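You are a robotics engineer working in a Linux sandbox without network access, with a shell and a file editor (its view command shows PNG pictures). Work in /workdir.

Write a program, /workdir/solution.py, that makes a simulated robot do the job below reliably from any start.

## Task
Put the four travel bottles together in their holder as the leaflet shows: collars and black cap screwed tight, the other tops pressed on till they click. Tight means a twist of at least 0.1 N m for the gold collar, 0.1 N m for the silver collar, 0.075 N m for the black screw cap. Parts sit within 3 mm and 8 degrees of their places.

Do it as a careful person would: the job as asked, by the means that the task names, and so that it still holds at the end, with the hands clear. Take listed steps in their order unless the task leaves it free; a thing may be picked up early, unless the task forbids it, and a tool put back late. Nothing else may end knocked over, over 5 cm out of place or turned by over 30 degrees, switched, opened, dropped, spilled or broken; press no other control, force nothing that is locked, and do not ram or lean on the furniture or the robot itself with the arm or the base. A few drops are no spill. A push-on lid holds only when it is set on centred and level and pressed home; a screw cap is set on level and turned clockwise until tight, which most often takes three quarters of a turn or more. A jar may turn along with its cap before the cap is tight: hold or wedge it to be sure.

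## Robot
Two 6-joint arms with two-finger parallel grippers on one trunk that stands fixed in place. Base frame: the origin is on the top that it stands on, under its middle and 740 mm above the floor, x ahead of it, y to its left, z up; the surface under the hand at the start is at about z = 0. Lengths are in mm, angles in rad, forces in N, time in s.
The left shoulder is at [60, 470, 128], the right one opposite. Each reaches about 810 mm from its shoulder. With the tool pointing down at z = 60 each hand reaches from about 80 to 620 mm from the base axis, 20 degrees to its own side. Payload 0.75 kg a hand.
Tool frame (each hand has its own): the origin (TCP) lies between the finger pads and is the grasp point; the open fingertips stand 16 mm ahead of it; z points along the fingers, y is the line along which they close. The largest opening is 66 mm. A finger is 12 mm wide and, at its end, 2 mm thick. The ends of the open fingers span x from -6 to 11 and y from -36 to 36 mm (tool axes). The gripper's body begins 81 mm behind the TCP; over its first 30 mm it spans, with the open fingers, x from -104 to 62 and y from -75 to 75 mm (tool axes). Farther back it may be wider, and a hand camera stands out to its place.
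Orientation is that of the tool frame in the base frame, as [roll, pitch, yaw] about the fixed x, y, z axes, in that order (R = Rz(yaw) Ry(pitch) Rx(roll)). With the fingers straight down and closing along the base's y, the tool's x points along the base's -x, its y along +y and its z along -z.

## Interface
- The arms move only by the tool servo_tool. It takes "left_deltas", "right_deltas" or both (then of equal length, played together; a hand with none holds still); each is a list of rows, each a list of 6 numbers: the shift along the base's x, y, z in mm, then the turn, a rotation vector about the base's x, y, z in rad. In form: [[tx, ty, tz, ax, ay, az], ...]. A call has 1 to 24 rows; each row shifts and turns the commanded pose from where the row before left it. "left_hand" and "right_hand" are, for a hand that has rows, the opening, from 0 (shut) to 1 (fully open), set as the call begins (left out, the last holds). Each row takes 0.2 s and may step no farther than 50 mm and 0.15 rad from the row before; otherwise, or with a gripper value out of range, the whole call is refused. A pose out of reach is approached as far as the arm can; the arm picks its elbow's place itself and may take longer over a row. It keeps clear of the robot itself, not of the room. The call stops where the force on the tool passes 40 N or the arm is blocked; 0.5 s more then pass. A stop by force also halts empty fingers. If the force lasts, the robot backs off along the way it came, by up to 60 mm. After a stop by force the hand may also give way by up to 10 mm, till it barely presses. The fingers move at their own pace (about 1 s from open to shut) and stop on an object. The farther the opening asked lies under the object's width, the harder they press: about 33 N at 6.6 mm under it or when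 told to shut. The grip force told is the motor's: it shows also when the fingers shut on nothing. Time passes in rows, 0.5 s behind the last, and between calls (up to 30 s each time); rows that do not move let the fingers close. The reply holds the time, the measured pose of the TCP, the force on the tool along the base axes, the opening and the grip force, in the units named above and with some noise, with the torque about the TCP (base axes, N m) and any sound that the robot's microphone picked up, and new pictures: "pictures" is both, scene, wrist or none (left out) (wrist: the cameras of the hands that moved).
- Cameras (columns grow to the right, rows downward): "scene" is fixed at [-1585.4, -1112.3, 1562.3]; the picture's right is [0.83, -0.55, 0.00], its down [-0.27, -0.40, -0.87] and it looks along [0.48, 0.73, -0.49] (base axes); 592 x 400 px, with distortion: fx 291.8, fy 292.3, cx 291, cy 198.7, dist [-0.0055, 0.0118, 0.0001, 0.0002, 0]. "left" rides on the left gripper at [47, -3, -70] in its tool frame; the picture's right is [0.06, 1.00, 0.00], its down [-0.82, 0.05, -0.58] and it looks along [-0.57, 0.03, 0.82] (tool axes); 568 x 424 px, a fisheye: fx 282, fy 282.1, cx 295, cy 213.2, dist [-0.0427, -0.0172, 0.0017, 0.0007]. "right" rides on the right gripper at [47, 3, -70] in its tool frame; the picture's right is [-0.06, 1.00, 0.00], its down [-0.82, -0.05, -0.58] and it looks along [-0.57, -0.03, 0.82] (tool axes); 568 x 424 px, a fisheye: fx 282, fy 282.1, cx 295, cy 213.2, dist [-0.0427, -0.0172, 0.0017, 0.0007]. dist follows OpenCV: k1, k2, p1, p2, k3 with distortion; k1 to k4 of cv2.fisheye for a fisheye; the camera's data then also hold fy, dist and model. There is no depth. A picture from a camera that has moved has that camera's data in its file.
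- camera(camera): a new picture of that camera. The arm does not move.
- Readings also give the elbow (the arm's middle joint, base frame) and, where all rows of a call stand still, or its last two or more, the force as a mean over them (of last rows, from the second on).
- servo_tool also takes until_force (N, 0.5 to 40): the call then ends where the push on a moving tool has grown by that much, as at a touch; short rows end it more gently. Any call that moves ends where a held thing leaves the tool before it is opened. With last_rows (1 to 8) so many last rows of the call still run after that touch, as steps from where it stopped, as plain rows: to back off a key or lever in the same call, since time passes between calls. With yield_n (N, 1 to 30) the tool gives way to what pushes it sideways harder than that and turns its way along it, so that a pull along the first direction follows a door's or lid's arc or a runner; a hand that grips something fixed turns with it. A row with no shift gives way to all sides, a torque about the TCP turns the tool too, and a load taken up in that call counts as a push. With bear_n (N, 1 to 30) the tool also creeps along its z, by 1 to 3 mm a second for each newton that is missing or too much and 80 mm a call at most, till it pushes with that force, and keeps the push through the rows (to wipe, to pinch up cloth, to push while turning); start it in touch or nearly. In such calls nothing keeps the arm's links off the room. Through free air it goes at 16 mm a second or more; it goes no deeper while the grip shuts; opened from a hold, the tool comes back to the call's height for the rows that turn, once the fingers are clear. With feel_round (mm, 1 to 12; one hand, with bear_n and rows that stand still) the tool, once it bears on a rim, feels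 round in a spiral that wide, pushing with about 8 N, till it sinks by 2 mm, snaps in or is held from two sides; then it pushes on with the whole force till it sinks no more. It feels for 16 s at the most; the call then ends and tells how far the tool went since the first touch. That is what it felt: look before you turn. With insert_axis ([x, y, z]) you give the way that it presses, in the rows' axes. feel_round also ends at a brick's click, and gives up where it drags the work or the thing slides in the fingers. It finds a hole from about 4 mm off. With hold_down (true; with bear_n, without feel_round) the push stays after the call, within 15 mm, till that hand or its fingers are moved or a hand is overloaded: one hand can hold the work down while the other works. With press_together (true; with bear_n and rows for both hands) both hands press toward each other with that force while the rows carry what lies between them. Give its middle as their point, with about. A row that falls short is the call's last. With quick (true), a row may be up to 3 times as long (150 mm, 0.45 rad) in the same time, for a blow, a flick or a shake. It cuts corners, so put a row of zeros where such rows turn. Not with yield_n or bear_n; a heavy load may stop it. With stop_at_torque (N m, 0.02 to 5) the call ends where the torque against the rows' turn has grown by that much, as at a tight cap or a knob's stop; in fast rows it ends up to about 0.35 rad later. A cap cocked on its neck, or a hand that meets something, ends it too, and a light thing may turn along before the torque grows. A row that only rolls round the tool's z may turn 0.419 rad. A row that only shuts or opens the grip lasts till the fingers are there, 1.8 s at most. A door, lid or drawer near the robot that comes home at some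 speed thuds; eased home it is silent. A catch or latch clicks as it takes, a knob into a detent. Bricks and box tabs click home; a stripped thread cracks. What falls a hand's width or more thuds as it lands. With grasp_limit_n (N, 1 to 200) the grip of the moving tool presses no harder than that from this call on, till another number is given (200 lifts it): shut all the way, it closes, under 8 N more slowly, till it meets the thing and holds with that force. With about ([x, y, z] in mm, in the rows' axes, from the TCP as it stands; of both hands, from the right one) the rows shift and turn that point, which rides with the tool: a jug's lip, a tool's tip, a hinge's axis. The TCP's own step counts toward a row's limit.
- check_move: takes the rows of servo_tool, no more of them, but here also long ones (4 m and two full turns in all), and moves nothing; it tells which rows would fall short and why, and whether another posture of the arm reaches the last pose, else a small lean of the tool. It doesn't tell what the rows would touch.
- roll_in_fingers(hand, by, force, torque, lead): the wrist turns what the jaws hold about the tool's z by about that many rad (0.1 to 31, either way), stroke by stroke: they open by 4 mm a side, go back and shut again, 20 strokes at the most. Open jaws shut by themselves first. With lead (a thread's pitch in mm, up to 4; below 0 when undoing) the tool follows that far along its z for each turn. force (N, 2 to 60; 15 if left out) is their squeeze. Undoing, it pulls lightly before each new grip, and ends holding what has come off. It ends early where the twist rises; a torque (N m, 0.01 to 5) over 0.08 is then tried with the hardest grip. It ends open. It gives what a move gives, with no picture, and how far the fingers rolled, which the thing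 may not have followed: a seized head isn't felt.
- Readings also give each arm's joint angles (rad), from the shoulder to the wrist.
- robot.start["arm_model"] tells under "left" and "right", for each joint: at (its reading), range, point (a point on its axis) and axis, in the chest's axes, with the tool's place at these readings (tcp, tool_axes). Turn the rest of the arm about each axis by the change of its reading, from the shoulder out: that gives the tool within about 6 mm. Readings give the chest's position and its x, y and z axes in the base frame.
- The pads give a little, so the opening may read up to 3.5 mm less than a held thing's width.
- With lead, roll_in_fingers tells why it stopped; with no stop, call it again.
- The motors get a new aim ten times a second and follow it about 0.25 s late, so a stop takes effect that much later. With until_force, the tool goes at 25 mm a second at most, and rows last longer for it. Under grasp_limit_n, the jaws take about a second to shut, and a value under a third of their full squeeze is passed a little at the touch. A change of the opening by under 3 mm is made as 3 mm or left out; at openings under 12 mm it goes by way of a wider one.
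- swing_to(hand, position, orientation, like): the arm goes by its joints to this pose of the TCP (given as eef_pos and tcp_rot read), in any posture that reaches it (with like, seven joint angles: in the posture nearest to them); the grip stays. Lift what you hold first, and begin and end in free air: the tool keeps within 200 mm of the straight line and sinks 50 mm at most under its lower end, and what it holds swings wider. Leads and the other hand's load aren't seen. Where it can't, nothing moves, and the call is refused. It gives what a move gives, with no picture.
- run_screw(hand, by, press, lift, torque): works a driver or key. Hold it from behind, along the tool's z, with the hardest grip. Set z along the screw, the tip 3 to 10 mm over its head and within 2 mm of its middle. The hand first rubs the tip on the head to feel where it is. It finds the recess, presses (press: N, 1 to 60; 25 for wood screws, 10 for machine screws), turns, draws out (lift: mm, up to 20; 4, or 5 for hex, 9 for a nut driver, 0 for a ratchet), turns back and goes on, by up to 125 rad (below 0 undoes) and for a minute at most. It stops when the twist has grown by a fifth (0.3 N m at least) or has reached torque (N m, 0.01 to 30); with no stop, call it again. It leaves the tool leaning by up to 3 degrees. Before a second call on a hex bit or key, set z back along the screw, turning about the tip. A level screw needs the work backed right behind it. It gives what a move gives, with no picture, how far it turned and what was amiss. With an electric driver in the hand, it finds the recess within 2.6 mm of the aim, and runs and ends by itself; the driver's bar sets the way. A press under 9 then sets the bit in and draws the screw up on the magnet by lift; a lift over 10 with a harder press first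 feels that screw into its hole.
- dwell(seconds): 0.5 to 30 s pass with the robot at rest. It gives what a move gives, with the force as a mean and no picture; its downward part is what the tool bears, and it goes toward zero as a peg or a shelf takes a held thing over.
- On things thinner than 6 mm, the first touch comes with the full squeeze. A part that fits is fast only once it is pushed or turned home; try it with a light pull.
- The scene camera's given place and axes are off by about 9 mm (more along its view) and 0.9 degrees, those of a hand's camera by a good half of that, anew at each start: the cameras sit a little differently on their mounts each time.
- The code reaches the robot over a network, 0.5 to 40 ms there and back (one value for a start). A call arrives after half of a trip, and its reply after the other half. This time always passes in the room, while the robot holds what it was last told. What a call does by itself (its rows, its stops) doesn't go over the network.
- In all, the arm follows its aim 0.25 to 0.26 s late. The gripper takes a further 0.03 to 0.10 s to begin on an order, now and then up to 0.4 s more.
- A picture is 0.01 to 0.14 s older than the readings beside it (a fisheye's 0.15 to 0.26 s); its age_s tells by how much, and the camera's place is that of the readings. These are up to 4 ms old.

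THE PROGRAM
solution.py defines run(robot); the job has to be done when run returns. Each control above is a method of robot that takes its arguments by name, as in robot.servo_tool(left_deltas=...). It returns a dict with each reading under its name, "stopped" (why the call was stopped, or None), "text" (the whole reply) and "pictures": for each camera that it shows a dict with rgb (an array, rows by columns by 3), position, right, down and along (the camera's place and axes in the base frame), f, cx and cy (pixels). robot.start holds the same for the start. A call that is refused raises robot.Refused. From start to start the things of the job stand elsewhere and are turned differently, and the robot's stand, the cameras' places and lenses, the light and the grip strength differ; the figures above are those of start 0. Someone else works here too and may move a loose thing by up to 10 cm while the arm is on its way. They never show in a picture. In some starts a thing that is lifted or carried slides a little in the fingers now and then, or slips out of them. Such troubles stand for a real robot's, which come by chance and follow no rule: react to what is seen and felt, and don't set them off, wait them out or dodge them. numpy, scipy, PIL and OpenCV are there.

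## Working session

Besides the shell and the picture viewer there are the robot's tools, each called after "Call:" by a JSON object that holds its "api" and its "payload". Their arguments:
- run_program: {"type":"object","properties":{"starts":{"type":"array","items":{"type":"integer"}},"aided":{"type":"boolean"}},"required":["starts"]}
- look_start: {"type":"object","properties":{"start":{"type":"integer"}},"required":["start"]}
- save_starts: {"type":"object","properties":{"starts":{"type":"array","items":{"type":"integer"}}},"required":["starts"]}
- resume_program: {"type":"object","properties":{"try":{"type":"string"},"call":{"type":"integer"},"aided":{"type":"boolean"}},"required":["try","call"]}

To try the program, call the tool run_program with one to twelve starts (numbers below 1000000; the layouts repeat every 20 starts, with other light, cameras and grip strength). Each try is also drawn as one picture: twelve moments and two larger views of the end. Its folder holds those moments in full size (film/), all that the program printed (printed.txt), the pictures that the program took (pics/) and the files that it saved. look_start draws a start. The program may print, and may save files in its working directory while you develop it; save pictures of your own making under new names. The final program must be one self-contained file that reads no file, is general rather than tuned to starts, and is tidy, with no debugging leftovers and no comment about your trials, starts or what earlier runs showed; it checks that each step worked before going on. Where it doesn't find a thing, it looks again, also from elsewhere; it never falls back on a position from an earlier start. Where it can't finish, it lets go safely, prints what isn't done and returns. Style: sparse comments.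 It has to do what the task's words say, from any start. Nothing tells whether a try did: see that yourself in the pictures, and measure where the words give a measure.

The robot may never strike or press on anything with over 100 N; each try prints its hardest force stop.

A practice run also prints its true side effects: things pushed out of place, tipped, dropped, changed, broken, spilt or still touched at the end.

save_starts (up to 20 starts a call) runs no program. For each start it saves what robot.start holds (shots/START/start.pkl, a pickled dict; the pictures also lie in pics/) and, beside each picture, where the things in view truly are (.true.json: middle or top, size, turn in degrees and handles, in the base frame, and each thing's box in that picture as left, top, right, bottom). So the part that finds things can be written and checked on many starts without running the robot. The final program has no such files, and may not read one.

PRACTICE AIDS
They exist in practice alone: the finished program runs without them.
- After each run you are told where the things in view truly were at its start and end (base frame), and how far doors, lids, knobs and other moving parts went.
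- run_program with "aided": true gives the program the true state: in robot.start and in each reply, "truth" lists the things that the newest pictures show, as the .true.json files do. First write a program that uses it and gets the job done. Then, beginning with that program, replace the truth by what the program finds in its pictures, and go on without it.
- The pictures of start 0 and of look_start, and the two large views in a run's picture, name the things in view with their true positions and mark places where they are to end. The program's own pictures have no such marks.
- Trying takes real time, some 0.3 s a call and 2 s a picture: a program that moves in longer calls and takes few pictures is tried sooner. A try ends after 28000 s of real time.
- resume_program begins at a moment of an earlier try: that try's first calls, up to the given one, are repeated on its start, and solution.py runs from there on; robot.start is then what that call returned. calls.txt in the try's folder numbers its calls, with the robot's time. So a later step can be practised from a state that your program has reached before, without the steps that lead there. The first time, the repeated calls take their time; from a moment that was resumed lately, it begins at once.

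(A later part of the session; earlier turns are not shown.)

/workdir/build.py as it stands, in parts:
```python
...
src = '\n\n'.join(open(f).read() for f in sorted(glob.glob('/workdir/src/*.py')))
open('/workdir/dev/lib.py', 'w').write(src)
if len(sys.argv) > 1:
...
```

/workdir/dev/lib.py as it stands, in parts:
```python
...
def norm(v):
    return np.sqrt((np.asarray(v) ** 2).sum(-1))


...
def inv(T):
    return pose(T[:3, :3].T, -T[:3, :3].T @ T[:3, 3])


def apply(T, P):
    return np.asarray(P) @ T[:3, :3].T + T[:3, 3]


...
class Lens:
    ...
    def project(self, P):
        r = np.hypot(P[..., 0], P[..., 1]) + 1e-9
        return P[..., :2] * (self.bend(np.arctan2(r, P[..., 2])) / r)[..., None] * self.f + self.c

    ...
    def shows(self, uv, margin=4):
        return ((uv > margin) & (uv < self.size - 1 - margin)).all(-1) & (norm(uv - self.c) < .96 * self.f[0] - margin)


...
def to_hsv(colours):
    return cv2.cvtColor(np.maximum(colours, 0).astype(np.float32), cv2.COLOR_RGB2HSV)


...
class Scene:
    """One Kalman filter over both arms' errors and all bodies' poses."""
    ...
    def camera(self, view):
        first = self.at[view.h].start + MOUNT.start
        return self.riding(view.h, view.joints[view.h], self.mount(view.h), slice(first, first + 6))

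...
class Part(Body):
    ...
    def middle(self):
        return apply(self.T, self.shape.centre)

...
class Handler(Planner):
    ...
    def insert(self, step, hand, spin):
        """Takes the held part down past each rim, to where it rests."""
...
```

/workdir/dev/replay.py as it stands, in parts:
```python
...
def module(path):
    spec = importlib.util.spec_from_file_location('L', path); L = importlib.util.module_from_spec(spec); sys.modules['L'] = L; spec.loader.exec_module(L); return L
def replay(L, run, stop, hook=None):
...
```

Call:
{"api": "run_program", "payload": {"starts": [285,290,291,292,293,294,295,296,297,298,299,300], "aided": true}}

```text
start 285: the program ran to its end; ended at 907 s after 525 calls; force stops 0; side effects: none; picture: runs/041_start285/film.png
truly, at the start (base frame, mm): spray bottle middle [395.0, 60.0, 37.0], turned -126.0 degrees; dropper bottle middle [187.0, 201.0, 34.0], turned 22.0 degrees; roller bottle middle [149.0, 330.0, 37.0], turned 144.0 degrees; dabber bottle middle [193.0, 26.0, 27.0], turned -110.0 degrees; spray pump middle [350.0, -253.0, 51.0], turned -90.0 degrees; pipette middle [350.0, -298.0, 49.0], turned -90.0 degrees; gold collar middle [170.0, -27.0, 7.0], turned 89.0 degrees; spray head middle [177.0, -143.0, 7.0], turned -149.0 degrees; blue cap middle [369.0, -156.0, 17.0], turned 167.0 degrees; silver collar middle [306.0, 243.0, 7.0], turned -10.0 degrees; red bulb middle [247.0, 181.0, 9.0], turned -49.0 degrees; roller ball middle [247.0, -352.0, 7.0], turned -45.0 degrees; black screw cap middle [496.0, -345.0, 11.0], turned -32.0 degrees; glass stopper middle [350.0, -388.0, 64.0], turned -90.0 degrees; bottle leaflet middle [573.0, -69.0, 133.0], turned -87.0 degrees
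truly, at the end (base frame, mm): spray bottle middle [290.0, 60.0, 45.0], turned 179.0 degrees; dropper bottle middle [290.0, -5.0, 42.0], turned 0.0 degrees; roller bottle middle [290.0, -63.0, 45.0], turned 88.0 degrees; dabber bottle middle [289.0, -121.0, 35.0], turned -90.0 degrees; blue cap middle [290.0, 60.0, 98.0], turned 179.0 degrees; silver collar middle [290.0, -5.0, 74.0], turned 151.0 degrees; red bulb middle [290.0, -5.0, 98.0], turned 56.0 degrees; black screw cap middle [290.0, -63.0, 87.0], turned -50.0 degrees; glass stopper middle [289.0, -121.0, 56.0], turned -60.0 degrees

start 290: the program ran to its end; ended at 929 s after 541 calls; force stops 0; side effects: none; picture: runs/041_start290/film.png
truly, at the start (base frame, mm): spray bottle middle [248.0, 466.0, 37.0], turned 15.0 degrees; dropper bottle middle [328.0, 304.0, 34.0], turned -85.0 degrees; roller bottle middle [333.0, 59.0, 37.0], turned 55.0 degrees; dabber bottle middle [78.0, 49.0, 27.0], turned 57.0 degrees; pipette middle [300.0, -197.0, 49.0], turned -90.0 degrees; gold collar middle [123.0, 158.0, 7.0], turned 119.0 degrees; spray head middle [397.0, -124.0, 7.0], turned -132.0 degrees; blue cap middle [384.0, -260.0, 17.0], turned -86.0 degrees; silver collar middle [401.0, 343.0, 7.0], turned -147.0 degrees; red bulb middle [272.0, 274.0, 9.0], turned -144.0 degrees; roller ball middle [315.0, -88.0, 7.0], turned 162.0 degrees; glass stopper middle [300.0, -287.0, 64.0], turned -90.0 degrees; perfume box middle [620.0, -418.0, 63.0], turned -92.0 degrees; perfume box middle [620.0, -496.0, 55.0], turned -88.0 degrees; perfume box middle [620.0, -340.0, 63.0], turned -89.0 degrees
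truly, at the end (base frame, mm): spray bottle middle [240.0, 160.0, 45.0], turned 0.0 degrees; dropper bottle middle [240.0, 95.0, 42.0], turned -90.0 degrees; roller bottle middle [240.0, 37.0, 45.0], turned -1.0 degrees; dabber bottle middle [240.0, -20.0, 35.0], turned 91.0 degrees; blue cap middle [240.0, 160.0, 98.0], turned -165.0 degrees; silver collar middle [240.0, 95.0, 74.0], turned -17.0 degrees; red bulb middle [241.0, 95.0, 98.0], turned 11.0 degrees; glass stopper middle [240.0, -20.0, 56.0], turned -75.0 degrees; perfume box middle [620.0, -496.0, 55.0], turned -88.0 degrees; perfume box middle [620.0, -418.0, 63.0], turned -92.0 degrees; perfume box middle [620.0, -340.0, 63.0], turned -89.0 degrees

start 291: the program ran to its end; ended at 978 s after 554 calls; force stops 0; side effects: none; picture: runs/041_start291/film.png
truly, at the start (base frame, mm): spray bottle middle [231.0, 231.0, 37.0], turned 109.0 degrees; dropper bottle middle [83.0, 89.0, 34.0], turned 32.0 degrees; roller bottle middle [472.0, 44.0, 37.0], turned 58.0 degrees; dabber bottle middle [325.0, 447.0, 27.0], turned 22.0 degrees; spray pump middle [350.0, -203.0, 51.0], turned -90.0 degrees; pipette middle [350.0, -248.0, 49.0], turned -90.0 degrees; gold collar middle [186.0, -67.0, 7.0], turned 95.0 degrees; spray head middle [299.0, -326.0, 7.0], turned -137.0 degrees; blue cap middle [421.0, -102.0, 17.0], turned -173.0 degrees; silver collar middle [342.0, -38.0, 7.0], turned 165.0 degrees; red bulb middle [342.0, 45.0, 9.0], turned 143.0 degrees; roller ball middle [458.0, -197.0, 7.0], turned -122.0 degrees; black screw cap middle [172.0, -261.0, 11.0], turned -123.0 degrees; glass stopper middle [350.0, -338.0, 64.0], turned -90.0 degrees; bottle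 leaflet middle [602.0, 22.0, 133.0], turned -91.0 degrees
truly, at the end (base frame, mm): spray bottle middle [290.0, 110.0, 45.0], turned 90.0 degrees; dropper bottle middle [290.0, 45.0, 42.0], turned -90.0 degrees; roller bottle middle [290.0, -13.0, 45.0], turned -1.0 degrees; dabber bottle middle [289.0, -71.0, 35.0], turned 0.0 degrees; blue cap middle [290.0, 110.0, 98.0], turned 41.0 degrees; silver collar middle [290.0, 45.0, 74.0], turned -153.0 degrees; red bulb middle [290.0, 45.0, 98.0], turned 174.0 degrees; black screw cap middle [290.0, -13.0, 87.0], turned 131.0 degrees; glass stopper middle [289.0, -71.0, 56.0], turned -74.0 degrees

start 292: the program ran to its end; ended at 514 s after 148 calls; force stops 0; side effects: none; picture: runs/041_start292/film.png
truly, at the start (base frame, mm): spray bottle middle [211.0, 337.0, 37.0], turned 132.0 degrees; dropper bottle middle [372.0, 242.0, 34.0], turned 95.0 degrees; roller bottle middle [324.0, 101.0, 37.0], turned -160.0 degrees; dabber bottle middle [342.0, -55.0, 27.0], turned 150.0 degrees; spray pump middle [300.0, -303.0, 51.0], turned -90.0 degrees; pipette middle [300.0, -348.0, 49.0], turned -90.0 degrees; gold collar middle [374.0, -253.0, 7.0], turned 103.0 degrees; spray head middle [389.0, -4.0, 7.0], turned 115.0 degrees; blue cap middle [226.0, -489.0, 17.0], turned -172.0 degrees; silver collar middle [337.0, 36.0, 7.0], turned 142.0 degrees; red bulb middle [156.0, -59.0, 9.0], turned 63.0 degrees; roller ball middle [287.0, -112.0, 7.0], turned 44.0 degrees; black screw cap middle [248.0, -270.0, 11.0], turned -142.0 degrees; glass stopper middle [300.0, -438.0, 64.0], turned -90.0 degrees; bottle leaflet middle [549.0, -80.0, 133.0], turned -90.0 degrees; perfume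 box middle [620.0, -490.0, 63.0], turned -89.0 degrees
truly, at the end (base frame, mm): spray bottle middle [239.0, 10.0, 45.0], turned 90.0 degrees; dropper bottle middle [372.0, 242.0, 34.0], turned 95.0 degrees; roller bottle middle [324.0, 101.0, 37.0], turned -160.0 degrees; dabber bottle middle [342.0, -55.0, 27.0], turned 150.0 degrees; spray pump middle [300.0, -303.0, 51.0], turned -90.0 degrees; pipette middle [300.0, -348.0, 49.0], turned -90.0 degrees; spray head middle [389.0, -4.0, 7.0], turned 115.0 degrees; blue cap middle [226.0, -489.0, 17.0], turned -172.0 degrees; silver collar middle [337.0, 36.0, 7.0], turned 142.0 degrees; red bulb middle [156.0, -59.0, 9.0], turned 63.0 degrees; roller ball middle [287.0, -112.0, 7.0], turned 44.0 degrees; black screw cap middle [248.0, -270.0, 11.0], turned -142.0 degrees; glass stopper middle [300.0, -438.0, 64.0], turned -90.0 degrees; perfume box middle [620.0, -490.0, 63.0], turned -89.0 degrees; perfume box middle [620.0, -568.0, 63.0], turned -92.0 degrees

start 293: the program ran to its end; ended at 912 s after 520 calls; force stops 0; side effects: none; picture: runs/041_start293/film.png
truly, at the start (base frame, mm): spray bottle middle [376.0, 277.0, 37.0], turned 96.0 degrees; dropper bottle middle [434.0, 254.0, 34.0], turned 47.0 degrees; roller bottle middle [99.0, 130.0, 37.0], turned 81.0 degrees; dabber bottle middle [319.0, 218.0, 27.0], turned -146.0 degrees; spray pump middle [350.0, -203.0, 51.0], turned -90.0 degrees; pipette middle [350.0, -248.0, 49.0], turned -90.0 degrees; gold collar middle [476.0, -310.0, 7.0], turned -95.0 degrees; spray head middle [226.0, -337.0, 7.0], turned 128.0 degrees; blue cap middle [104.0, 7.0, 17.0], turned 113.0 degrees; silver collar middle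 [352.0, 31.0, 7.0], turned 141.0 degrees; red bulb middle [159.0, 31.0, 9.0], turned 84.0 degrees; roller ball middle [399.0, -94.0, 7.0], turned -92.0 degrees; black screw cap middle [361.0, -40.0, 11.0], turned 120.0 degrees; glass stopper middle [350.0, -338.0, 64.0], turned -90.0 degrees; bottle leaflet middle [563.0, 3.0, 133.0], turned -92.0 degrees
truly, at the end (base frame, mm): spray bottle middle [291.0, 110.0, 45.0], turned 90.0 degrees; dropper bottle middle [290.0, 45.0, 42.0], turned 0.0 degrees; roller bottle middle [290.0, -14.0, 45.0], turned 89.0 degrees; dabber bottle middle [290.0, -70.0, 35.0], turned -180.0 degrees; blue cap middle [291.0, 110.0, 98.0], turned -150.0 degrees; silver collar middle [290.0, 45.0, 74.0], turned -112.0 degrees; black screw cap middle [290.0, -14.0, 87.0], turned -48.0 degrees; glass stopper middle [290.0, -70.0, 56.0], turned -45.0 degrees

start 294: the program ran to its end; ended at 912 s after 524 calls; force stops 0; side effects: none; picture: runs/041_start294/film.png
truly, at the start (base frame, mm): spray bottle middle [267.0, 322.0, 37.0], turned -32.0 degrees; dropper bottle middle [208.0, 148.0, 34.0], turned 59.0 degrees; roller bottle middle [396.0, -71.0, 37.0], turned 175.0 degrees; dabber bottle middle [352.0, 63.0, 27.0], turned -130.0 degrees; spray pump middle [350.0, -253.0, 51.0], turned -90.0 degrees; pipette middle [350.0, -298.0, 49.0], turned -90.0 degrees; gold collar middle [255.0, -439.0, 7.0], turned 122.0 degrees; spray head middle [354.0, -69.0, 7.0], turned 146.0 degrees; blue cap middle [297.0, -291.0, 17.0], turned -118.0 degrees; silver collar middle [312.0, 201.0, 7.0], turned -179.0 degrees; red bulb middle [358.0, 305.0, 9.0], turned -157.0 degrees; roller ball middle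 [163.0, -169.0, 7.0], turned -148.0 degrees; black screw cap middle [201.0, -94.0, 11.0], turned 76.0 degrees; glass stopper middle [350.0, -388.0, 64.0], turned -90.0 degrees; bottle leaflet middle [599.0, -30.0, 133.0], turned -90.0 degrees
truly, at the end (base frame, mm): spray bottle middle [291.0, 60.0, 45.0], turned -90.0 degrees; dropper bottle middle [290.0, -5.0, 42.0], turned 90.0 degrees; roller bottle middle [290.0, -63.0, 45.0], turned 179.0 degrees; dabber bottle middle [290.0, -120.0, 35.0], turned -90.0 degrees; blue cap middle [291.0, 60.0, 98.0], turned 66.0 degrees; silver collar middle [290.0, -5.0, 74.0], turned -23.0 degrees; black screw cap middle [290.0, -63.0, 87.0], turned -12.0 degrees; glass stopper middle [290.0, -120.0, 56.0], turned -44.0 degrees

start 295: the program ran to its end; ended at 947 s after 552 calls; force stops 0; side effects: none; picture: runs/041_start295/film.png
truly, at the start (base frame, mm): spray bottle middle [208.0, 336.0, 37.0], turned 169.0 degrees; dropper bottle middle [143.0, 102.0, 34.0], turned 129.0 degrees; roller bottle middle [297.0, 348.0, 37.0], turned 114.0 degrees; dabber bottle middle [190.0, 25.0, 27.0], turned 79.0 degrees; spray pump middle [350.0, -253.0, 51.0], turned -90.0 degrees; pipette middle [350.0, -298.0, 49.0], turned -90.0 degrees; gold collar middle [120.0, -282.0, 7.0], turned 158.0 degrees; spray head middle [363.0, -149.0, 7.0], turned -117.0 degrees; blue cap middle [313.0, -504.0, 17.0], turned -49.0 degrees; silver collar middle [339.0, -56.0, 7.0], turned -131.0 degrees; red bulb middle [418.0, 125.0, 9.0], turned -34.0 degrees; roller ball middle [439.0, -92.0, 7.0], turned -123.0 degrees; black screw cap middle [524.0, -367.0, 11.0], turned 43.0 degrees; glass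 stopper middle [350.0, -388.0, 64.0], turned -90.0 degrees; bottle leaflet middle [589.0, -81.0, 133.0], turned -91.0 degrees; perfume box middle [670.0, -440.0, 63.0], turned -89.0 degrees
truly, at the end (base frame, mm): spray bottle middle [289.0, 59.0, 45.0], turned 180.0 degrees; dropper bottle middle [291.0, -5.0, 42.0], turned 180.0 degrees; roller bottle middle [290.0, -63.0, 45.0], turned 90.0 degrees; dabber bottle middle [290.0, -121.0, 35.0], turned 90.0 degrees; blue cap middle [289.0, 59.0, 98.0], turned 180.0 degrees; silver collar middle [291.0, -5.0, 74.0], turned -91.0 degrees; black screw cap middle [290.0, -63.0, 87.0], turned 21.0 degrees; glass stopper middle [290.0, -121.0, 56.0], turned -31.0 degrees

start 296: the program ran to its end; ended at 848 s after 281 calls; force stops 0; side effects: none; picture: runs/041_start296/film.png
truly, at the start (base frame, mm): spray bottle middle [268.0, 239.0, 37.0], turned -104.0 degrees; dropper bottle middle [208.0, -10.0, 34.0], turned -152.0 degrees; roller bottle middle [254.0, 63.0, 37.0], turned -173.0 degrees; dabber bottle middle [406.0, 99.0, 27.0], turned -62.0 degrees; spray pump middle [350.0, -353.0, 51.0], turned -90.0 degrees; pipette middle [350.0, -398.0, 49.0], turned -90.0 degrees; gold collar middle [147.0, -103.0, 7.0], turned 171.0 degrees; spray head middle [215.0, -497.0, 7.0], turned 103.0 degrees; blue cap middle [200.0, -271.0, 17.0], turned 180.0 degrees; silver collar middle [233.0, 156.0, 7.0], turned 17.0 degrees; red bulb middle [401.0, -55.0, 9.0], turned -106.0 degrees; roller ball middle [262.0, -370.0, 7.0], turned 94.0 degrees; black screw cap middle [380.0, -2.0, 11.0], turned -62.0 degrees; glass stopper middle [350.0, -488.0, 64.0], turned -90.0 degrees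; bottle leaflet middle [605.0, -50.0, 133.0], turned -91.0 degrees
truly, at the end (base frame, mm): spray bottle middle [290.0, -40.0, 45.0], turned -90.0 degrees; dropper bottle middle [290.0, -105.0, 42.0], turned -179.0 degrees; roller bottle middle [290.0, -163.0, 45.0], turned 179.0 degrees; dabber bottle middle [290.0, -220.0, 35.0], turned -89.0 degrees; spray pump middle [290.0, -42.0, 63.0], turned -75.0 degrees; pipette middle [289.0, -104.0, 55.0], turned -74.0 degrees; gold collar middle [147.0, -103.0, 7.0], turned 171.0 degrees; spray head middle [215.0, -497.0, 7.0], turned 103.0 degrees; blue cap middle [200.0, -271.0, 17.0], turned 180.0 degrees; red bulb middle [401.0, -55.0, 9.0], turned -106.0 degrees; roller ball middle [290.0, -163.0, 86.0], turned -168.0 degrees; black screw cap middle [380.0, -2.0, 11.0], turned -62.0 degrees; glass stopper middle [350.0, -488.0, 64.0], turned -90.0 degrees

start 297: the program ran to its end; ended at 892 s after 519 calls; force stops 0; side effects: none; picture: runs/041_start297/film.png
truly, at the start (base frame, mm): spray bottle middle [379.0, 246.0, 37.0], turned -92.0 degrees; dropper bottle middle [195.0, 217.0, 34.0], turned 75.0 degrees; roller bottle middle [326.0, 194.0, 37.0], turned -64.0 degrees; dabber bottle middle [218.0, 301.0, 27.0], turned -123.0 degrees; spray pump middle [300.0, -152.0, 51.0], turned -90.0 degrees; pipette middle [300.0, -197.0, 49.0], turned -90.0 degrees; gold collar middle [332.0, -67.0, 7.0], turned 40.0 degrees; spray head middle [425.0, -97.0, 7.0], turned 172.0 degrees; blue cap middle [83.0, -66.0, 17.0], turned -142.0 degrees; silver collar middle [157.0, 347.0, 7.0], turned -176.0 degrees; red bulb middle [352.0, 13.0, 9.0], turned -141.0 degrees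; roller ball middle [205.0, -81.0, 7.0], turned -2.0 degrees; black screw cap middle [192.0, 18.0, 11.0], turned 92.0 degrees; glass stopper middle [300.0, -287.0, 64.0], turned -90.0 degrees; perfume box middle [620.0, -418.0, 63.0], turned -92.0 degrees; perfume box middle [620.0, -496.0, 55.0], turned -88.0 degrees
truly, at the end (base frame, mm): spray bottle middle [240.0, 160.0, 45.0], turned -90.0 degrees; dropper bottle middle [240.0, 95.0, 42.0], turned 90.0 degrees; roller bottle middle [240.0, 37.0, 45.0], turned -91.0 degrees; dabber bottle middle [239.0, -20.0, 35.0], turned -180.0 degrees; blue cap middle [240.0, 160.0, 98.0], turned 0.0 degrees; silver collar middle [240.0, 95.0, 74.0], turned 46.0 degrees; black screw cap middle [240.0, 37.0, 87.0], turned -150.0 degrees; glass stopper middle [239.0, -20.0, 56.0], turned -90.0 degrees; perfume box middle [620.0, -496.0, 55.0], turned -88.0 degrees; perfume box middle [620.0, -418.0, 63.0], turned -92.0 degrees; perfume box middle [620.0, -340.0, 63.0], turned -89.0 degrees

start 298: the program ran to its end; ended at 983 s after 557 calls; force stops 0; side effects: none; picture: runs/041_start298/film.png
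truly, at the start (base frame, mm): spray bottle middle [216.0, 223.0, 37.0], turned 34.0 degrees; dropper bottle middle [354.0, 323.0, 34.0], turned -166.0 degrees; roller bottle middle [282.0, -130.0, 37.0], turned 114.0 degrees; dabber bottle middle [57.0, 147.0, 27.0], turned 131.0 degrees; spray pump middle [250.0, -253.0, 51.0], turned -90.0 degrees; pipette middle [250.0, -298.0, 49.0], turned -90.0 degrees; gold collar middle [272.0, -496.0, 7.0], turned 171.0 degrees; spray head middle [89.0, -59.0, 7.0], turned 21.0 degrees; blue cap middle [11.0, -305.0, 17.0], turned 129.0 degrees; silver collar middle [277.0, -43.0, 7.0], turned -140.0 degrees; red bulb middle [241.0, 80.0, 9.0], turned -7.0 degrees; roller ball middle [339.0, -114.0, 7.0], turned -140.0 degrees; black screw cap middle [106.0, -288.0, 11.0], turned 50.0 degrees; glass stopper middle [250.0, -388.0, 64.0], turned -90.0 degrees; perfume box middle [570.0, -440.0, 63.0], turned -89.0 degrees; perfume box middle [570.0, 784.0, 63.0], turned -88.0 degrees
truly, at the end (base frame, mm): spray bottle middle [190.0, 59.0, 45.0], turned 0.0 degrees; dropper bottle middle [190.0, -5.0, 42.0], turned 179.0 degrees; roller bottle middle [190.0, -63.0, 45.0], turned 89.0 degrees; dabber bottle middle [189.0, -120.0, 35.0], turned -180.0 degrees; spray pump middle [190.0, 59.0, 63.0], turned -58.0 degrees; gold collar middle [190.0, 59.0, 80.0], turned 73.0 degrees; spray head middle [192.0, 63.0, 109.0], turned 54.0 degrees; blue cap middle [190.0, 59.0, 98.0], turned -25.0 degrees; silver collar middle [190.0, -5.0, 74.0], turned 47.0 degrees; red bulb middle [190.0, -5.0, 98.0], turned 3.0 degrees; black screw cap middle [190.0, -63.0, 87.0], turned 164.0 degrees; glass stopper middle [189.0, -120.0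, 56.0], turned -60.0 degrees; perfume box middle [570.0, -440.0, 63.0], turned -89.0 degrees; perfume box middle [570.0, -518.0, 63.0], turned -92.0 degrees; perfume box middle [570.0, -596.0, 55.0], turned -88.0 degrees

start 299: the program ran to its end; ended at 985 s after 547 calls; force stops 0; side effects: none; picture: runs/041_start299/film.png
truly, at the start (base frame, mm): spray bottle middle [360.0, 330.0, 37.0], turned -144.0 degrees; dropper bottle middle [274.0, 301.0, 34.0], turned -149.0 degrees; dabber bottle middle [60.0, 95.0, 27.0], turned -126.0 degrees; spray pump middle [300.0, -203.0, 51.0], turned -90.0 degrees; pipette middle [300.0, -248.0, 49.0], turned -90.0 degrees; gold collar middle [469.0, -317.0, 7.0], turned 173.0 degrees; spray head middle [166.0, -291.0, 7.0], turned 137.0 degrees; blue cap middle [179.0, -55.0, 17.0], turned 102.0 degrees; silver collar middle [401.0, -62.0, 7.0], turned -34.0 degrees; roller ball middle [303.0, 48.0, 7.0], turned -29.0 degrees; black screw cap middle [193.0, -162.0, 11.0], turned 147.0 degrees; glass stopper middle [300.0, -338.0, 64.0], turned -90.0 degrees; bottle leaflet middle [556.0, -71.0, 133.0], turned -90.0 degrees; perfume box middle [620.0, -390.0, 63.0], turned -89.0 degrees
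truly, at the end (base frame, mm): spray bottle middle [240.0, 110.0, 45.0], turned -180.0 degrees; dropper bottle middle [240.0, 45.0, 42.0], turned -180.0 degrees; roller bottle middle [240.0, -13.0, 45.0], turned -91.0 degrees; dabber bottle middle [241.0, -70.0, 35.0], turned 180.0 degrees; blue cap middle [240.0, 110.0, 98.0], turned 6.0 degrees; black screw cap middle [240.0, -13.0, 87.0], turned 166.0 degrees; glass stopper middle [241.0, -70.0, 56.0], turned -75.0 degrees; perfume box middle [620.0, -468.0, 63.0], turned -92.0 degrees; perfume box middle [620.0, -546.0, 55.0], turned -88.0 degrees; perfume box middle [620.0, -390.0, 63.0], turned -89.0 degrees

start 300: the program ran to its end; ended at 1037 s after 599 calls; force stops 0; side effects: none; picture: runs/041_start300/film.png
truly, at the start (base frame, mm): spray bottle middle [425.0, -16.0, 37.0], turned 166.0 degrees; dropper bottle middle [235.0, 13.0, 34.0], turned 124.0 degrees; roller bottle middle [357.0, -87.0, 37.0], turned -92.0 degrees; dabber bottle middle [369.0, 64.0, 27.0], turned -19.0 degrees; spray pump middle [350.0, -303.0, 51.0], turned -90.0 degrees; pipette middle [350.0, -348.0, 49.0], turned -90.0 degrees; gold collar middle [553.0, -352.0, 7.0], turned 139.0 degrees; spray head middle [127.0, -56.0, 7.0], turned -122.0 degrees; blue cap middle [403.0, -427.0, 17.0], turned 68.0 degrees; silver collar middle [383.0, 147.0, 7.0], turned -143.0 degrees; red bulb middle [427.0, -186.0, 9.0], turned -10.0 degrees; roller ball middle [455.0, -284.0, 7.0], turned -92.0 degrees; black screw cap middle [347.0, -191.0, 11.0], turned -135.0 degrees; glass stopper middle [350.0, -438.0, 64.0], turned -90.0 degrees; bottle leaflet middle [599.0, -80.0, 133.0], turned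 -90.0 degrees
truly, at the end (base frame, mm): spray bottle middle [290.0, 10.0, 45.0], turned 180.0 degrees; dropper bottle middle [290.0, -55.0, 42.0], turned 88.0 degrees; roller bottle middle [290.0, -113.0, 45.0], turned -92.0 degrees; dabber bottle middle [290.0, -171.0, 35.0], turned 0.0 degrees; spray pump middle [291.0, 9.0, 63.0], turned -76.0 degrees; pipette middle [291.0, -55.0, 55.0], turned -87.0 degrees; gold collar middle [290.0, 10.0, 80.0], turned -135.0 degrees; blue cap middle [290.0, 10.0, 98.0], turned -50.0 degrees; silver collar middle [290.0, -55.0, 74.0], turned -25.0 degrees; red bulb middle [291.0, -55.0, 98.0], turned 144.0 degrees; black screw cap middle [290.0, -113.0, 87.0], turned 20.0 degrees; glass stopper middle [290.0, -171.0, 56.0], turned -45.0 degrees
```

```bash
cd /workdir; for s in 292 296; do echo == $s; cat runs/041_start$s/printed.txt | head -5; cut -c1-190 runs/041_start$s/out.txt | tail -32; done
```

```text
== 292
[50 161s]   NOT found dropper bottle 0.14 False (372 242 z0 yaw95 tilt0)
[57 203s]   found silver collar 0.87 [333 39 z-0 tilt0] (337 36 z0 yaw142 tilt0)
[59 211s]   found spray head 0.88 [385 -1 z-0 tilt0] (389 -4 z0 yaw115 tilt0)
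[61 219s]   found roller ball 0.75 [284 -109 z7 tilt90] (287 -112 z0 yaw44 tilt90)
[61 219s] stock [236. -78.] True 66 14 94 80 91 92 93 95 87 88 75 85 91 88
[61 219s] BAD STOCK dropper bottle (372 242 z0 yaw95 tilt0)
[61 219s] spray bottle take left 0 [206 339 z-0 tilt0] (211 337 z0 yaw132 tilt0)
[68 239s]     unseen spray bottle (239 12 z46 yaw90 tilt1)
[69 241s]     unseen spray bottle (240 10 z30 yaw90 tilt1)
[74 248s]   left  [-0.4  0.3 -0. ] (239 10 z8 yaw90 tilt0) None
[96 312s]   NOT found dropper bottle 0.39 False (372 242 z0 yaw95 tilt0)
[96 312s] TROUBLE Trouble('not found') F[ 1 -2  4] M[ 0.06 -0.09 -0.09] op 65.9 0N
[121 402s]   NOT found dropper bottle 0.42 False (372 242 z0 yaw95 tilt0)
[121 402s] TROUBLE Trouble('not found') F[ 2 -2  4] M[ 0.12  0.06 -0.11] op 65.9 0N
[146 490s]   NOT found dropper bottle 0.23 False (372 242 z0 yaw95 tilt0)
[146 490s] TROUBLE Trouble('not found') F[3 0 3] M[ 0.01  0.02 -0.11] op 65.9 0N
[147 511s] FAILED dropper bottle
Traceback (most recent call last):
  File "solution.py", line 2376, in co
    try: return _co(d, st)
                ~~~^^^^^^^
  File "solution.py", line 2324, in g
    r = f(s, *a, **k)
  File "solution.py", line 2208, in carry_out
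    raise Trouble('not found')
<run_path>.Trouble: not found
Stopped (not found). Not in place: dropper bottle, roller bottle, dabber bottle, spray pump, pipette, roller ball, glass stopper, gold collar, silver collar, black screw cap, spray head, red
cpu 105.376866523
== 296
[140 336s]   left  [-0.2 -0.1 -0.1] (290 -42 z20 yaw-75 tilt0) (290 -40 z8 yaw-90 tilt0)
[140 336s] pipette take right 0 [346 -411 z12 tilt2] (350 -398 z12 yaw-90 tilt0)
[152 360s]   left  [-0.2  0.3  0.8] (289 -104 z18 yaw-74 tilt0) (290 -105 z8 yaw-179 tilt0)
[152 360s]   end? [-0.04  1.    0.  ]
[153 364s]   end: [-0.04  1.    0.  ]
[153 364s] roller ball take right 90 [257 -381 z7 tilt90] (262 -370 z0 yaw94 tilt90)
[166 388s]   set down [183 1 z7 tilt90] (179 9 z-3 yaw-43 tilt90)
[166 388s] roller ball take left 52 [183 1 z7 tilt90] (179 9 z-3 yaw-43 tilt90)
[178 417s]   press False F[ 1 -5  4] M[0.16 0.04 0.06] op 12.2 23N
[181 422s]   left  [0.  0.1 1.4] (290 -163 z75 yaw-170 tilt0) (290 -163 z8 yaw179 tilt0)
[181 422s] roller ball click [291 -173 z75 tilt0] (290 -163 z75 yaw-170 tilt0)
   TEXT 188 heard: snap
[188 437s]   press True F[ 1  4 19] M[-0.09  0.07  0.09] op 7.2 0N
[190 439s]   left FAST [-0.   0.   0.2] (290 -163 z74 yaw-168 tilt0) (290 -163 z8 yaw179 tilt0)
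[219 544s]   NOT found glass stopper 0.48 False (350 -488 z28 yaw-90 tilt0)
[219 544s] TROUBLE Trouble('not found') F[ 2 -5 -4] M[-0.18  0.07  0.11] op 66.0 0N
[249 677s]   NOT found glass stopper 0.37 False (350 -488 z28 yaw-90 tilt0)
[249 677s] TROUBLE Trouble('not found') F[ 0  1 -4] M[ 0.09 -0.01 -0.16] op 66.0 0N
[279 823s]   NOT found glass stopper 0.23 False (350 -488 z28 yaw-90 tilt0)
[279 823s] TROUBLE Trouble('not found') F[2 1 4] M[-0.13  0.01  0.15] op 66.0 0N
[280 845s] FAILED glass stopper
Traceback (most recent call last):
  File "solution.py", line 2376, in co
    try: return _co(d, st)
                ~~~^^^^^^^
  File "solution.py", line 2324, in g
    r = f(s, *a, **k)
  File "solution.py", line 2208, in carry_out
    raise Trouble('not found')
<run_path>.Trouble: not found
Stopped (not found). Not in place: glass stopper, gold collar, silver collar, black screw cap, spray head, red bulb, blue cap
cpu 195.431694972
```

```bash
cd /workdir; cat runs/041_start298/printed.txt | head -5; cut -c1-220 runs/041_start298/out.txt | grep -n -A40 "spray head take" | head -60
```

```text
54:[419 695s] spray head take right -30 [87 -57 z0 tilt0] (89 -59 z0 yaw21 tilt0)
55-[432 725s]   set down [298 -11 z0 tilt0] (301 -14 z0 yaw50 tilt0)
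56:[432 725s] spray head take right 0 [298 -11 z0 tilt0] (301 -14 z0 yaw50 tilt0)
57-[448 752s]   press False F[ 2  4 19] M[0.11 0.03 0.05] op 13.0 33N
58-[450 755s]    along? 0.73 58 (191 60 z25 yaw0 tilt1)
59-[450 755s]    along? 0.67 54 (191 60 z25 yaw0 tilt1)
60-[450 755s]    along? 0.65 51 (191 60 z25 yaw0 tilt1)
61-[455 762s]   left FAST [0.3 0.6 8.5] (192 63 z99 yaw54 tilt36) (190 59 z8 yaw0 tilt0)
62-[455 762s]   end? [-0.99  0.12  0.  ]
63-[458 773s]   end: [-0.99  0.11  0.  ]
64-[458 773s] red bulb take left 90 [238 83 z9 tilt90] (241 80 z-1 yaw-7 tilt88)
65-[466 797s]     in hand off [-0.3  0.   3. ] 1deg [301 5 z31 tilt90] (303 2 z20 yaw96 tilt88)
66-[472 805s]   set down [298 7 z9 tilt90] (300 5 z-3 yaw96 tilt88)
67-[472 805s] red bulb take left -60 [298 7 z9 tilt90] (300 5 z-3 yaw96 tilt88)
68-[480 829s]     unseen red bulb (189 -5 z111 yaw-2 tilt1)
69-[484 835s]    peck 11 (0, 0) z 10.7 F[ 2 -4 13] M[-0.11  0.3  -0.03] op 16.3 33N (187 -3 z91 yaw0 tilt3) (190 -5 z8 yaw179 tilt1)
70-[489 841s]   press False F[-1  1 -1] M[-0.13 -0.09 -0.01] op 16.3 33N
71-[492 846s]   left  [ 0.4 -0.4  1.4] (190 -6 z82 yaw4 tilt0) (190 -5 z8 yaw179 tilt0)
72-[492 846s] red bulb click [187 -3 z82 tilt2] (190 -6 z82 yaw4 tilt0)
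73-[500 860s]   press False F[-1  1 27] M[-0.11 -0.02  0.03] op 7.3 1N
74-[502 862s]   left  [ 0.  -0.   2.3] (190 -5 z82 yaw3 tilt0) (190 -5 z8 yaw179 tilt0)
75-[502 862s] red bulb take left 0 [188 -3 z83 tilt0] (190 -5 z82 yaw3 tilt0)
76-   TEXT 509 heard: snap
77-[509 873s]   press True F[ 0 -1 22] M[-0.15 -0.05 -0.02] op 16.1 32N
78-[512 877s]   left FAST [0.3 0.1 0.6] (190 -5 z81 yaw3 tilt0) (190 -5 z8 yaw179 tilt0)
79-[512 877s] red bulb tug True (190 -5 z81 yaw3 tilt0) (190 -5 z8 yaw179 tilt0)
80-[512 877s]   end? [ 0.63 -0.77 -0.  ]
81-[514 886s]   end: [ 0.63 -0.77 -0.  ]
82-[514 886s] blue cap take right -132 [10 -303 z17 tilt90] (11 -305 z0 yaw129 tilt90)
83-[526 917s]   set down [362 -310 z17 tilt90] (361 -314 z-2 yaw0 tilt90)
84-[526 917s] blue cap take right 52 [362 -310 z17 tilt90] (361 -314 z-2 yaw0 tilt90)
85-[541 952s]   press False F[-2 -4  2] M[ 0.04  0.09 -0.1 ] op 32.5 33N
86-[544 957s]   left  [ 0.  -0.   1.6] (190 60 z77 yaw-25 tilt0) (190 59 z8 yaw0 tilt0)
87-[544 957s] blue cap click [188 62 z76 tilt0] (190 60 z77 yaw-25 tilt0)
88-[546 965s]     unseen blue cap (190 60 z77 yaw-25 tilt0)
89-[547 967s]     unseen blue cap (190 60 z77 yaw-25 tilt0)
90-   TEXT 554 heard: snap
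91-[554 975s]   press True F[ 0 -6 23] M[ 0.09  0.02 -0.07] op 5.2 1N
92-[556 978s]   left FAST [0.1 0.  0.5] (190 59 z75 yaw-25 tilt0) (190 59 z8 yaw0 tilt0)
93-[556 978s] ALL DONE
94-cpu 64.02543230399999
```

```bash
cd /workdir; cat dev/show.py; cat dev/at.py; sed -n 1,30p src/b_shapes.py; cat src/d_search.py; head -8 runs/041_start296/out.txt | cut -c1-200
```

```text
"""show.py run idx,idx,... size cols [names] [pad]: overlays of the noted state"""
import sys; sys.path.insert(0,'/workdir/dev')
from rp import *
ims=[]
for run,ids in zip(sys.argv[1].split('+'),sys.argv[2].split('+')):
    sg,V,tr=load2(run); sc=sg.scene; byi={(v.idx,v.h):v for v in V}; LL=looks(run); B={b.name:b for b in sc.bodies}
    for i in map(int,ids.split(',')):
        L=[L for L in LL if L[0]==i]; v=[v for v in V if v.idx>=i][0]; i=v.idx; L=[L for L in LL if L[0]==i]
        if not L: ims.append(zoom(dict(rgb=v.rgb),(150,90,410,350),int(sys.argv[3])/260,.8,grid=0)); continue
        L=L[-1]; set_state(sc,L); names=(sys.argv[5] if len(sys.argv)>5 and sys.argv[5] else L[2]).split(',')
        ims.append(draw(sc,byi[L[0],L[1]],[B[n] for n in names if n in B],box=int(sys.argv[3]),pad=int(sys.argv[6]) if len(sys.argv)>6 else 25,gamma=.8))
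tile(ims,'/tmp/o.png',int(sys.argv[4]))
"""at_step(L, run, k): a Job in the state noted just before step k's first take"""
import sys, re, pickle, glob; sys.path.insert(0,'/workdir/dev')
from replay import *
from sheet import calls
import functools
@functools.lru_cache(2)
def data(run):
    N=[]; f=open(f'/workdir/runs/{run}/looks.pkl','rb')
    while True:
        try: N.append(pickle.load(f))
        except Exception: break
    return N,calls(run),open(f'/workdir/runs/{run}/out.txt').read()
def at_call(L,run,i,k):
    N,C,t=data(run); job=L.Job(Tape(run,0)); n=[n for n in N if n[0]<=i][-1]; sc=job.scene
    sc.x,sc.seen_from=n[3].copy(),dict(n[4])
    for b,(T,h) in zip(sc.bodies,n[5]): b.T,b.hand=T,h
    job.link.reply=[c[2] for c in C[:i+1] if 'time_s' in c[2]][-1]; job.active=n[1]
    job.room.background=[(L.BACKGROUND,L.pose(p=job.sight.holder.T[:3,3]))]
    for j,st in enumerate(L.STEPS):
        p=job.parts[st.name]; p.on=job.base(st) if j<k else job.sight.rack if st.name in L.HANGS and p.T is not None and p.T[2,2]>.9 else None
    job.due=L.STEPS[k]
    return job
def at_step(L,run,k):
    m=re.search(r'\[(\d+) \d+s\] '+L.STEPS[k].name+' take',data(run)[2])
    if not m: return None
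    job=at_call(L,run,int(m.group(1)),k)
    return None if any(p.T is None or p.hand for p in job.parts.values()) else job
def with_views(L,run,lo,hi,k):
    job=at_call(L,run,hi,k); C=data(run)[1]; V=[]; last=job.link.reply
    job.scene.P=pickle.load(open('/tmp/st_031_start106_s4.pkl','rb'))['memo'][1]
    for i in range(lo,hi+1):
        if 'time_s' in C[i][2]: job.link.reply=C[i][2]
        for h,p in C[i][2].get('pictures',{}).items(): v=job.scene.view(h,p); v.idx=i; V.append(v)
    job.link.reply=last
    return job,V
# ---------------------------------------------------------------- shapes

# Colours relative to the table's grey: hue and its spread (degrees), saturation range, brightness range.
LOOKS = {
    'blue': (227, 22, .25, 2, .12, 9), 'green': (132, 35, .25, 2, .10, 9), 'orange': (22, 7, .54, 2, .25, 9),
    'magenta': (342, 12, .45, 2, .25, 9), 'red': (4, 10, .48, 2, .25, 9), 'gold': (52, 11, .25, 2, .15, 9),
    'pink': (348, 18, .25, 2, .35, 9), 'wood': (35, 10, .25, .72, .30, 9), 'black': (0, 999, -1, .35, -1, .72),
    'white': (0, 999, -1, .22, .62, 9), 'silver': (0, 999, -1, .30, .12, 9)}
LOOK_NAMES = list(LOOKS)
LOOK_TABLE = np.array(list(LOOKS.values()), np.float32)
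OUTLINE, CREASE, FOOT, RIM = range(4)


def edge_points(a, b, n1, n2, kind, look, slop):
    """Rows of: point, tangent, the two face normals, length, kind of edge, look, and how far off it may lie."""
    length = norm(b - a)
    n = max(1, round(length / 1.5))
    rest = np.r_[(b - a) / length, n1, n2, length / n, kind, LOOK_NAMES.index(look), slop]
    return np.c_[a + np.outer((np.arange(n) + .5) / n, b - a), np.tile(rest, (n, 1))]


class Solid:
    """A convex piece. Without a look it only hides and obstructs."""

    def __init__(self, points, look=None, slop=.1):
        points = np.array(points, float)
        hull = ConvexHull(points)
        self.planes = np.unique(hull.equations.round(4), axis=0)
        self.corners, self.volume = points[hull.vertices], hull.volume
        self.centre = (points.min(0) + points.max(0)) / 2
# ---------------------------------------------------------------- finding things

CELL, TABLE_EDGE = 3., -25.
GRID = np.dstack(np.meshgrid(np.arange(-45, 720, CELL), np.arange(-600, 600, CELL), indexing='ij')).astype(np.float32)


def main_look(shape):
    return LOOK_NAMES[int(np.median(shape.edges[:, 14]))]


class Search:
    """Lays the views over one another on a level plane, leaving out what known things but `support` cover."""

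    def __init__(self, scene, views, support=None):
        self.scene, self.views = scene, views
        self.cameras = [scene.camera(view)[0] for view in views]
        self.rays = {view.h: view.lens.rays(3) for view in views}
        self.free = []
        for view, camera in zip(views, self.cameras):
            self.free.append(np.ones(self.rays[view.h].shape[:2], np.uint8))
            for shape, T in scene.others(view, support) + [(shape, inv(camera) @ T) for shape, T in STANDING]:
                self.cover(len(self.free) - 1, shape, T)

    def cover(self, i, shape, T):
        rays = self.rays[self.views[i].h]
        self.free[i] &= np.isinf(crossings(shape, T, rays.reshape(-1, 3), 3.)).reshape(rays.shape[:2])

    def exclude(self, body):
        for i, camera in enumerate(self.cameras):
            self.cover(i, body.shape, inv(camera) @ body.T)

    def layers(self, z):
        for view, camera, free in zip(self.views, self.cameras, self.free):
            into = inv(camera).astype(np.float32)
            P = GRID @ into[:3, :2].T + (into[:3, 2] * np.float32(z) + into[:3, 3])
            uv = view.lens.project(P)
            weight = view.lens.shows(uv) * sample(free, uv / 3, cv2.INTER_NEAREST) * (norm(P) / 300) ** -3
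            yield to_hsv(sample(view.rgb, uv) / view.grey), weight

    def evidence(self, z, look, rule=None):
        """How much each cell looks like `look`, and how well it is seen."""
        total, seen = 0, 0
        for hsv, weight in self.layers(z):
            like = likeness(hsv, LOOKS[look])
            if rule:
                like = like * rule(hsv[..., 2], like * weight)
            total, seen = total + like * weight, seen + weight
        return total / (seen + .02), seen / (seen + .05)

    def fixture(self, body, scales=(1.,)):
        """The best match of the body's plan view: score, pose, scale."""
        z, look, rectangles = PLANS[body.name]
        like, seen = self.evidence(z, look, brightest if look == 'wood' else lambda v, _: ramp(v, 1.05, 1.2))
        field, best = ((2 * like - 1) * seen).astype(np.float32), (-np.inf,)
        x, y = np.meshgrid(np.arange(-70, 71, CELL), np.arange(-240, 241, CELL), indexing='ij')
        for yaw in np.arange(-10, 11, 2) * DEG:
            for scale in scales:
                u, v = (x * math.cos(yaw) + y * math.sin(yaw)) / scale, (y * math.cos(yaw) - x * math.sin(yaw)) / scale
                plan = np.zeros(x.shape, np.float32)
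                for cx, cy, hx, hy, weight in rectangles:
                    plan[(abs(u - cx) < hx) & (abs(v - cy) < hy)] = weight
                score = cv2.filter2D(field, -1, plan / abs(plan).sum(), borderType=cv2.BORDER_CONSTANT)
                if score.max() > best[0]:
                    spot = GRID[np.unravel_index(score.argmax(), score.shape)]
                    best = score.max(), pose(rz(yaw), [*spot, 0]), scale
        return best

    def spots(self, part, z):
        """Places that look like the part, the likeliest first, and how strongly they do."""
        look = main_look(part.shape)
        rules = {'white': lambda v, _: ramp(against_ground(v), 1.03, 1.12),
                 'silver': lambda v, _: ramp(abs(against_ground(v) - 1), .1, .25)}
        like = self.evidence(z, look, rules.get(look))[0].astype(np.float32)
        near, far = (cv2.GaussianBlur(like, (0, 0), k * part.width / CELL) for k in (.3, 1.))
        score = near - far
        peaks = (score == cv2.dilate(score, np.ones((7, 7)))) & (score > .06)
        order = np.argsort(-score[peaks])
        return GRID[peaks][order], score[peaks][order]


def brightest(v, weight):
    strong = weight > .1 * weight.max()
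    return ramp(v / np.percentile(v[strong], 80), .65, .8) if strong.any() else 0


def against_ground(v):
    return v * 128 / np.maximum(cv2.medianBlur(np.clip(v * 128, 0, 255).astype(np.uint8), 19), 1)
[29 96s]   found pipette 0.82 [346 -411 z13 tilt2] (350 -398 z12 yaw-90 tilt0)
[55 176s]   NOT found glass stopper 0.22 False (350 -488 z28 yaw-90 tilt0)
[55 176s] stock [ 291. -141.] True 93 94 92 94 93 91 91 92 91 94 86 88 82 22
[55 176s] BAD STOCK glass stopper (350 -488 z28 yaw-90 tilt0)
[55 176s] spray bottle take left 15 [279 232 z-0 tilt0] (268 239 z0 yaw-104 tilt0)
[76 222s]   left  [ 0.3 -0.6 -0. ] (290 -40 z8 yaw-90 tilt0) None
[76 222s] dropper bottle take right 0 [213 -19 z0 tilt0] (208 -10 z0 yaw-152 tilt0)
[89 251s]   left  [ 0.1  0.1 -0. ] (290 -105 z8 yaw-179 tilt0) None
```

```bash
cd /workdir; cat > /tmp/f1.py <<'E'
import sys; sys.path.insert(0,'/workdir/dev')
from at import *
import cv2
L=module('/workdir/dev/lib.py')
run,stop,name=sys.argv[1],int(sys.argv[2]),sys.argv[3]; P=np.array(eval(sys.argv[4]),float)
V=[]; v0=L.Scene.view
def view(s,h,p): v=v0(s,h,p); V.append(v); return v
L.Scene.view=view
job=replay(L,run,stop); sc=job.scene; tiles=[]
print('rack',job.sight.rack.T[:3,3],'holder',job.sight.holder.T[:3,3])
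for p in job.parts.values(): print(p.name,None if p.T is None else p.middle.round(0),end='; ')
print()
R=[]
for v in V:
    Q=L.apply(L.inv(sc.camera(v)[0]),P); uv=v.lens.project(Q)
    if v.lens.shows(uv,20): R.append((L.norm(Q),v,uv))
for d,v,uv in sorted(R,key=lambda r:r[0])[:12]:
    u=uv.round().astype(int); r=int(50*282/d); im=cv2.getRectSubPix(v.rgb,(2*r,2*r),tuple(map(float,uv)))
    hsv=L.to_hsv(im/v.grey); m=hsv[...,1]>.3; m[:r//2]=0; m[-r//2:]=0; m[:,:r//2]=0; m[:,-r//2:]=0
    hh=(hsv[m][:,0]+90)%360-90
    print(V.index(v),v.h,'%.0f'%d,v.grey,m.sum(),m.sum() and (np.percentile(hh,[10,50,90]).round(0),np.percentile(hsv[m][:,1],[10,50,90]),np.percentile(hsv[m][:,2],[10,50,90])))
    tiles.append(cv2.resize(im,(220,220),interpolation=cv2.INTER_CUBIC))
while len(tiles)%6: tiles.append(0*tiles[0])
cv2.imwrite(sys.argv[5],np.vstack([np.hstack(tiles[i:i+6]) for i in range(0,len(tiles),6)])[...,::-1])
E
python /tmp/f1.py 041_start292 50 'dropper bottle' 368,245,34 /tmp/t.png & python /tmp/f1.py 041_start296 55 'glass stopper' 346,-501,85 /tmp/t2.png > /tmp/o2.txt; wait; cat /tmp/o2.txt
```

```text
rack [ 297.35 -367.3     0.  ] holder [236.2  -77.63   0.  ]
spray bottle [206. 340.  37.]; dropper bottle None; roller bottle [320. 103.  37.]; dabber bottle [338. -52.  27.]; blue cap [ 225. -488.   17.]; gold collar [ 372. -250.    7.]; red bulb [151. -57.   9.]; black screw cap [ 245. -268.   11.]; silver collar None; spray head None; roller ball None; spray pump [ 298. -300.   51.]; pipette [ 298. -345.   49.]; glass stopper [ 298. -435.   64.]; 
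18 left 282 [160. 160. 160.] 1307 (array([ 63., 101., 110.]), array([0.34, 0.45, 0.48]), array([0.36, 0.44, 0.54]))
16 left 314 [160. 160. 160.] 1080 (array([ 79., 105., 114.]), array([0.37, 0.46, 0.52]), array([0.38, 0.46, 0.58]))
19 left 322 [160. 160. 160.] 1167 (array([ 90., 105., 112.]), array([0.4 , 0.46, 0.51]), array([0.39, 0.46, 0.55]))
33 left 333 [160. 160. 160.] 1058 (array([ 54., 102., 110.]), array([0.33, 0.45, 0.49]), array([0.39, 0.47, 0.58]))
5 left 334 [160. 160. 160.] 1469 (array([ 17.,  65., 111.]), array([0.32, 0.4 , 0.48]), array([0.28, 0.39, 0.51]))
9 left 335 [160. 160. 160.] 1658 (array([16., 19., 22.]), array([0.36, 0.39, 0.42]), array([0.2 , 0.29, 0.31]))
41 left 349 [160. 160. 160.] 958 (array([ 85., 104., 112.]), array([0.37, 0.46, 0.5 ]), array([0.43, 0.5 , 0.61]))
35 left 365 [160. 160. 160.] 937 (array([ 86., 108., 113.]), array([0.39, 0.48, 0.52]), array([0.39, 0.46, 0.55]))
38 left 366 [160. 160. 160.] 844 (array([ 73., 105., 114.]), array([0.35, 0.46, 0.51]), array([0.41, 0.49, 0.62]))
37 left 368 [160. 160. 160.] 1117 (array([ 22., 103., 112.]), array([0.39, 0.46, 0.51]), array([0.26, 0.41, 0.52]))
8 left 377 [160. 160. 160.] 811 (array([ 92., 107., 113.]), array([0.39, 0.47, 0.51]), array([0.43, 0.48, 0.57]))
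36 left 381 [160. 160. 160.] 807 (array([ 88., 106., 112.]), array([0.38, 0.46, 0.51]), array([0.45, 0.51, 0.59]))
rack [ 345.59 -394.4     0.  ] holder [ 291.17 -140.73    0.  ]
spray bottle [279. 232.  37.]; dropper bottle [212. -18.  34.]; roller bottle [260.  53.  37.]; dabber bottle [413.  86.  27.]; blue cap [ 198. -280.   17.]; gold collar [ 148. -110.    7.]; red bulb [404. -67.   9.]; black screw cap [384. -14.  11.]; silver collar [241. 148.   7.]; spray head [ 207. -508.    7.]; roller ball [ 258. -382.    7.]; spray pump [ 347. -366.   51.]; pipette [ 346. -412.   49.]; glass stopper None; 
46 right 109 [140.5 141.  143. ] 10248 (array([-11.,  33.,  34.]), array([0.38, 0.42, 0.45]), array([0.93, 1.13, 1.26]))
47 right 114 [162. 163. 166.] 9182 (array([-11.,  33.,  34.]), array([0.39, 0.43, 0.46]), array([0.79, 1.01, 1.19]))
23 right 147 [171. 172. 174.] 3773 (array([-11.,  32.,  34.]), array([0.39, 0.42, 0.45]), array([0.86, 1.05, 1.16]))
22 right 165 [164. 165. 167.] 1495 (array([-8., 32., 34.]), array([0.39, 0.44, 0.46]), array([0.73, 0.95, 1.06]))
10 right 214 [152. 154. 156.] 2534 (array([-7., 31., 32.]), array([0.35, 0.38, 0.44]), array([0.79, 1.21, 1.41]))
13 right 264 [156. 157. 158.] 1600 (array([-10.,  32.,  34.]), array([0.38, 0.42, 0.45]), array([0.92, 1.12, 1.24]))
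4 right 264 [157. 158. 161.] 924 (array([-11.,  32.,  34.]), array([0.38, 0.44, 0.46]), array([0.86, 1.03, 1.18]))
39 right 265 [170. 171. 173.] 1636 (array([-10.,  33.,  34.]), array([0.39, 0.42, 0.45]), array([0.89, 1.04, 1.16]))
43 right 269 [154. 155. 156.] 1743 (array([-8., 32., 33.]), array([0.37, 0.4 , 0.43]), array([0.93, 1.12, 1.26]))
38 right 371 [165. 166. 167.] 697 (array([-11.,  33.,  34.]), array([0.39, 0.42, 0.45]), array([0.96, 1.15, 1.28]))
44 right 386 [162. 163. 165.] 16 (array([26., 31., 33.]), array([0.33, 0.38, 0.45]), array([0.19, 0.44, 1.1 ]))
3 right 396 [162. 163. 165.] 15 (array([30., 33., 35.]), array([0.31, 0.36, 0.39]), array([0.34, 0.6 , 1.06]))
```

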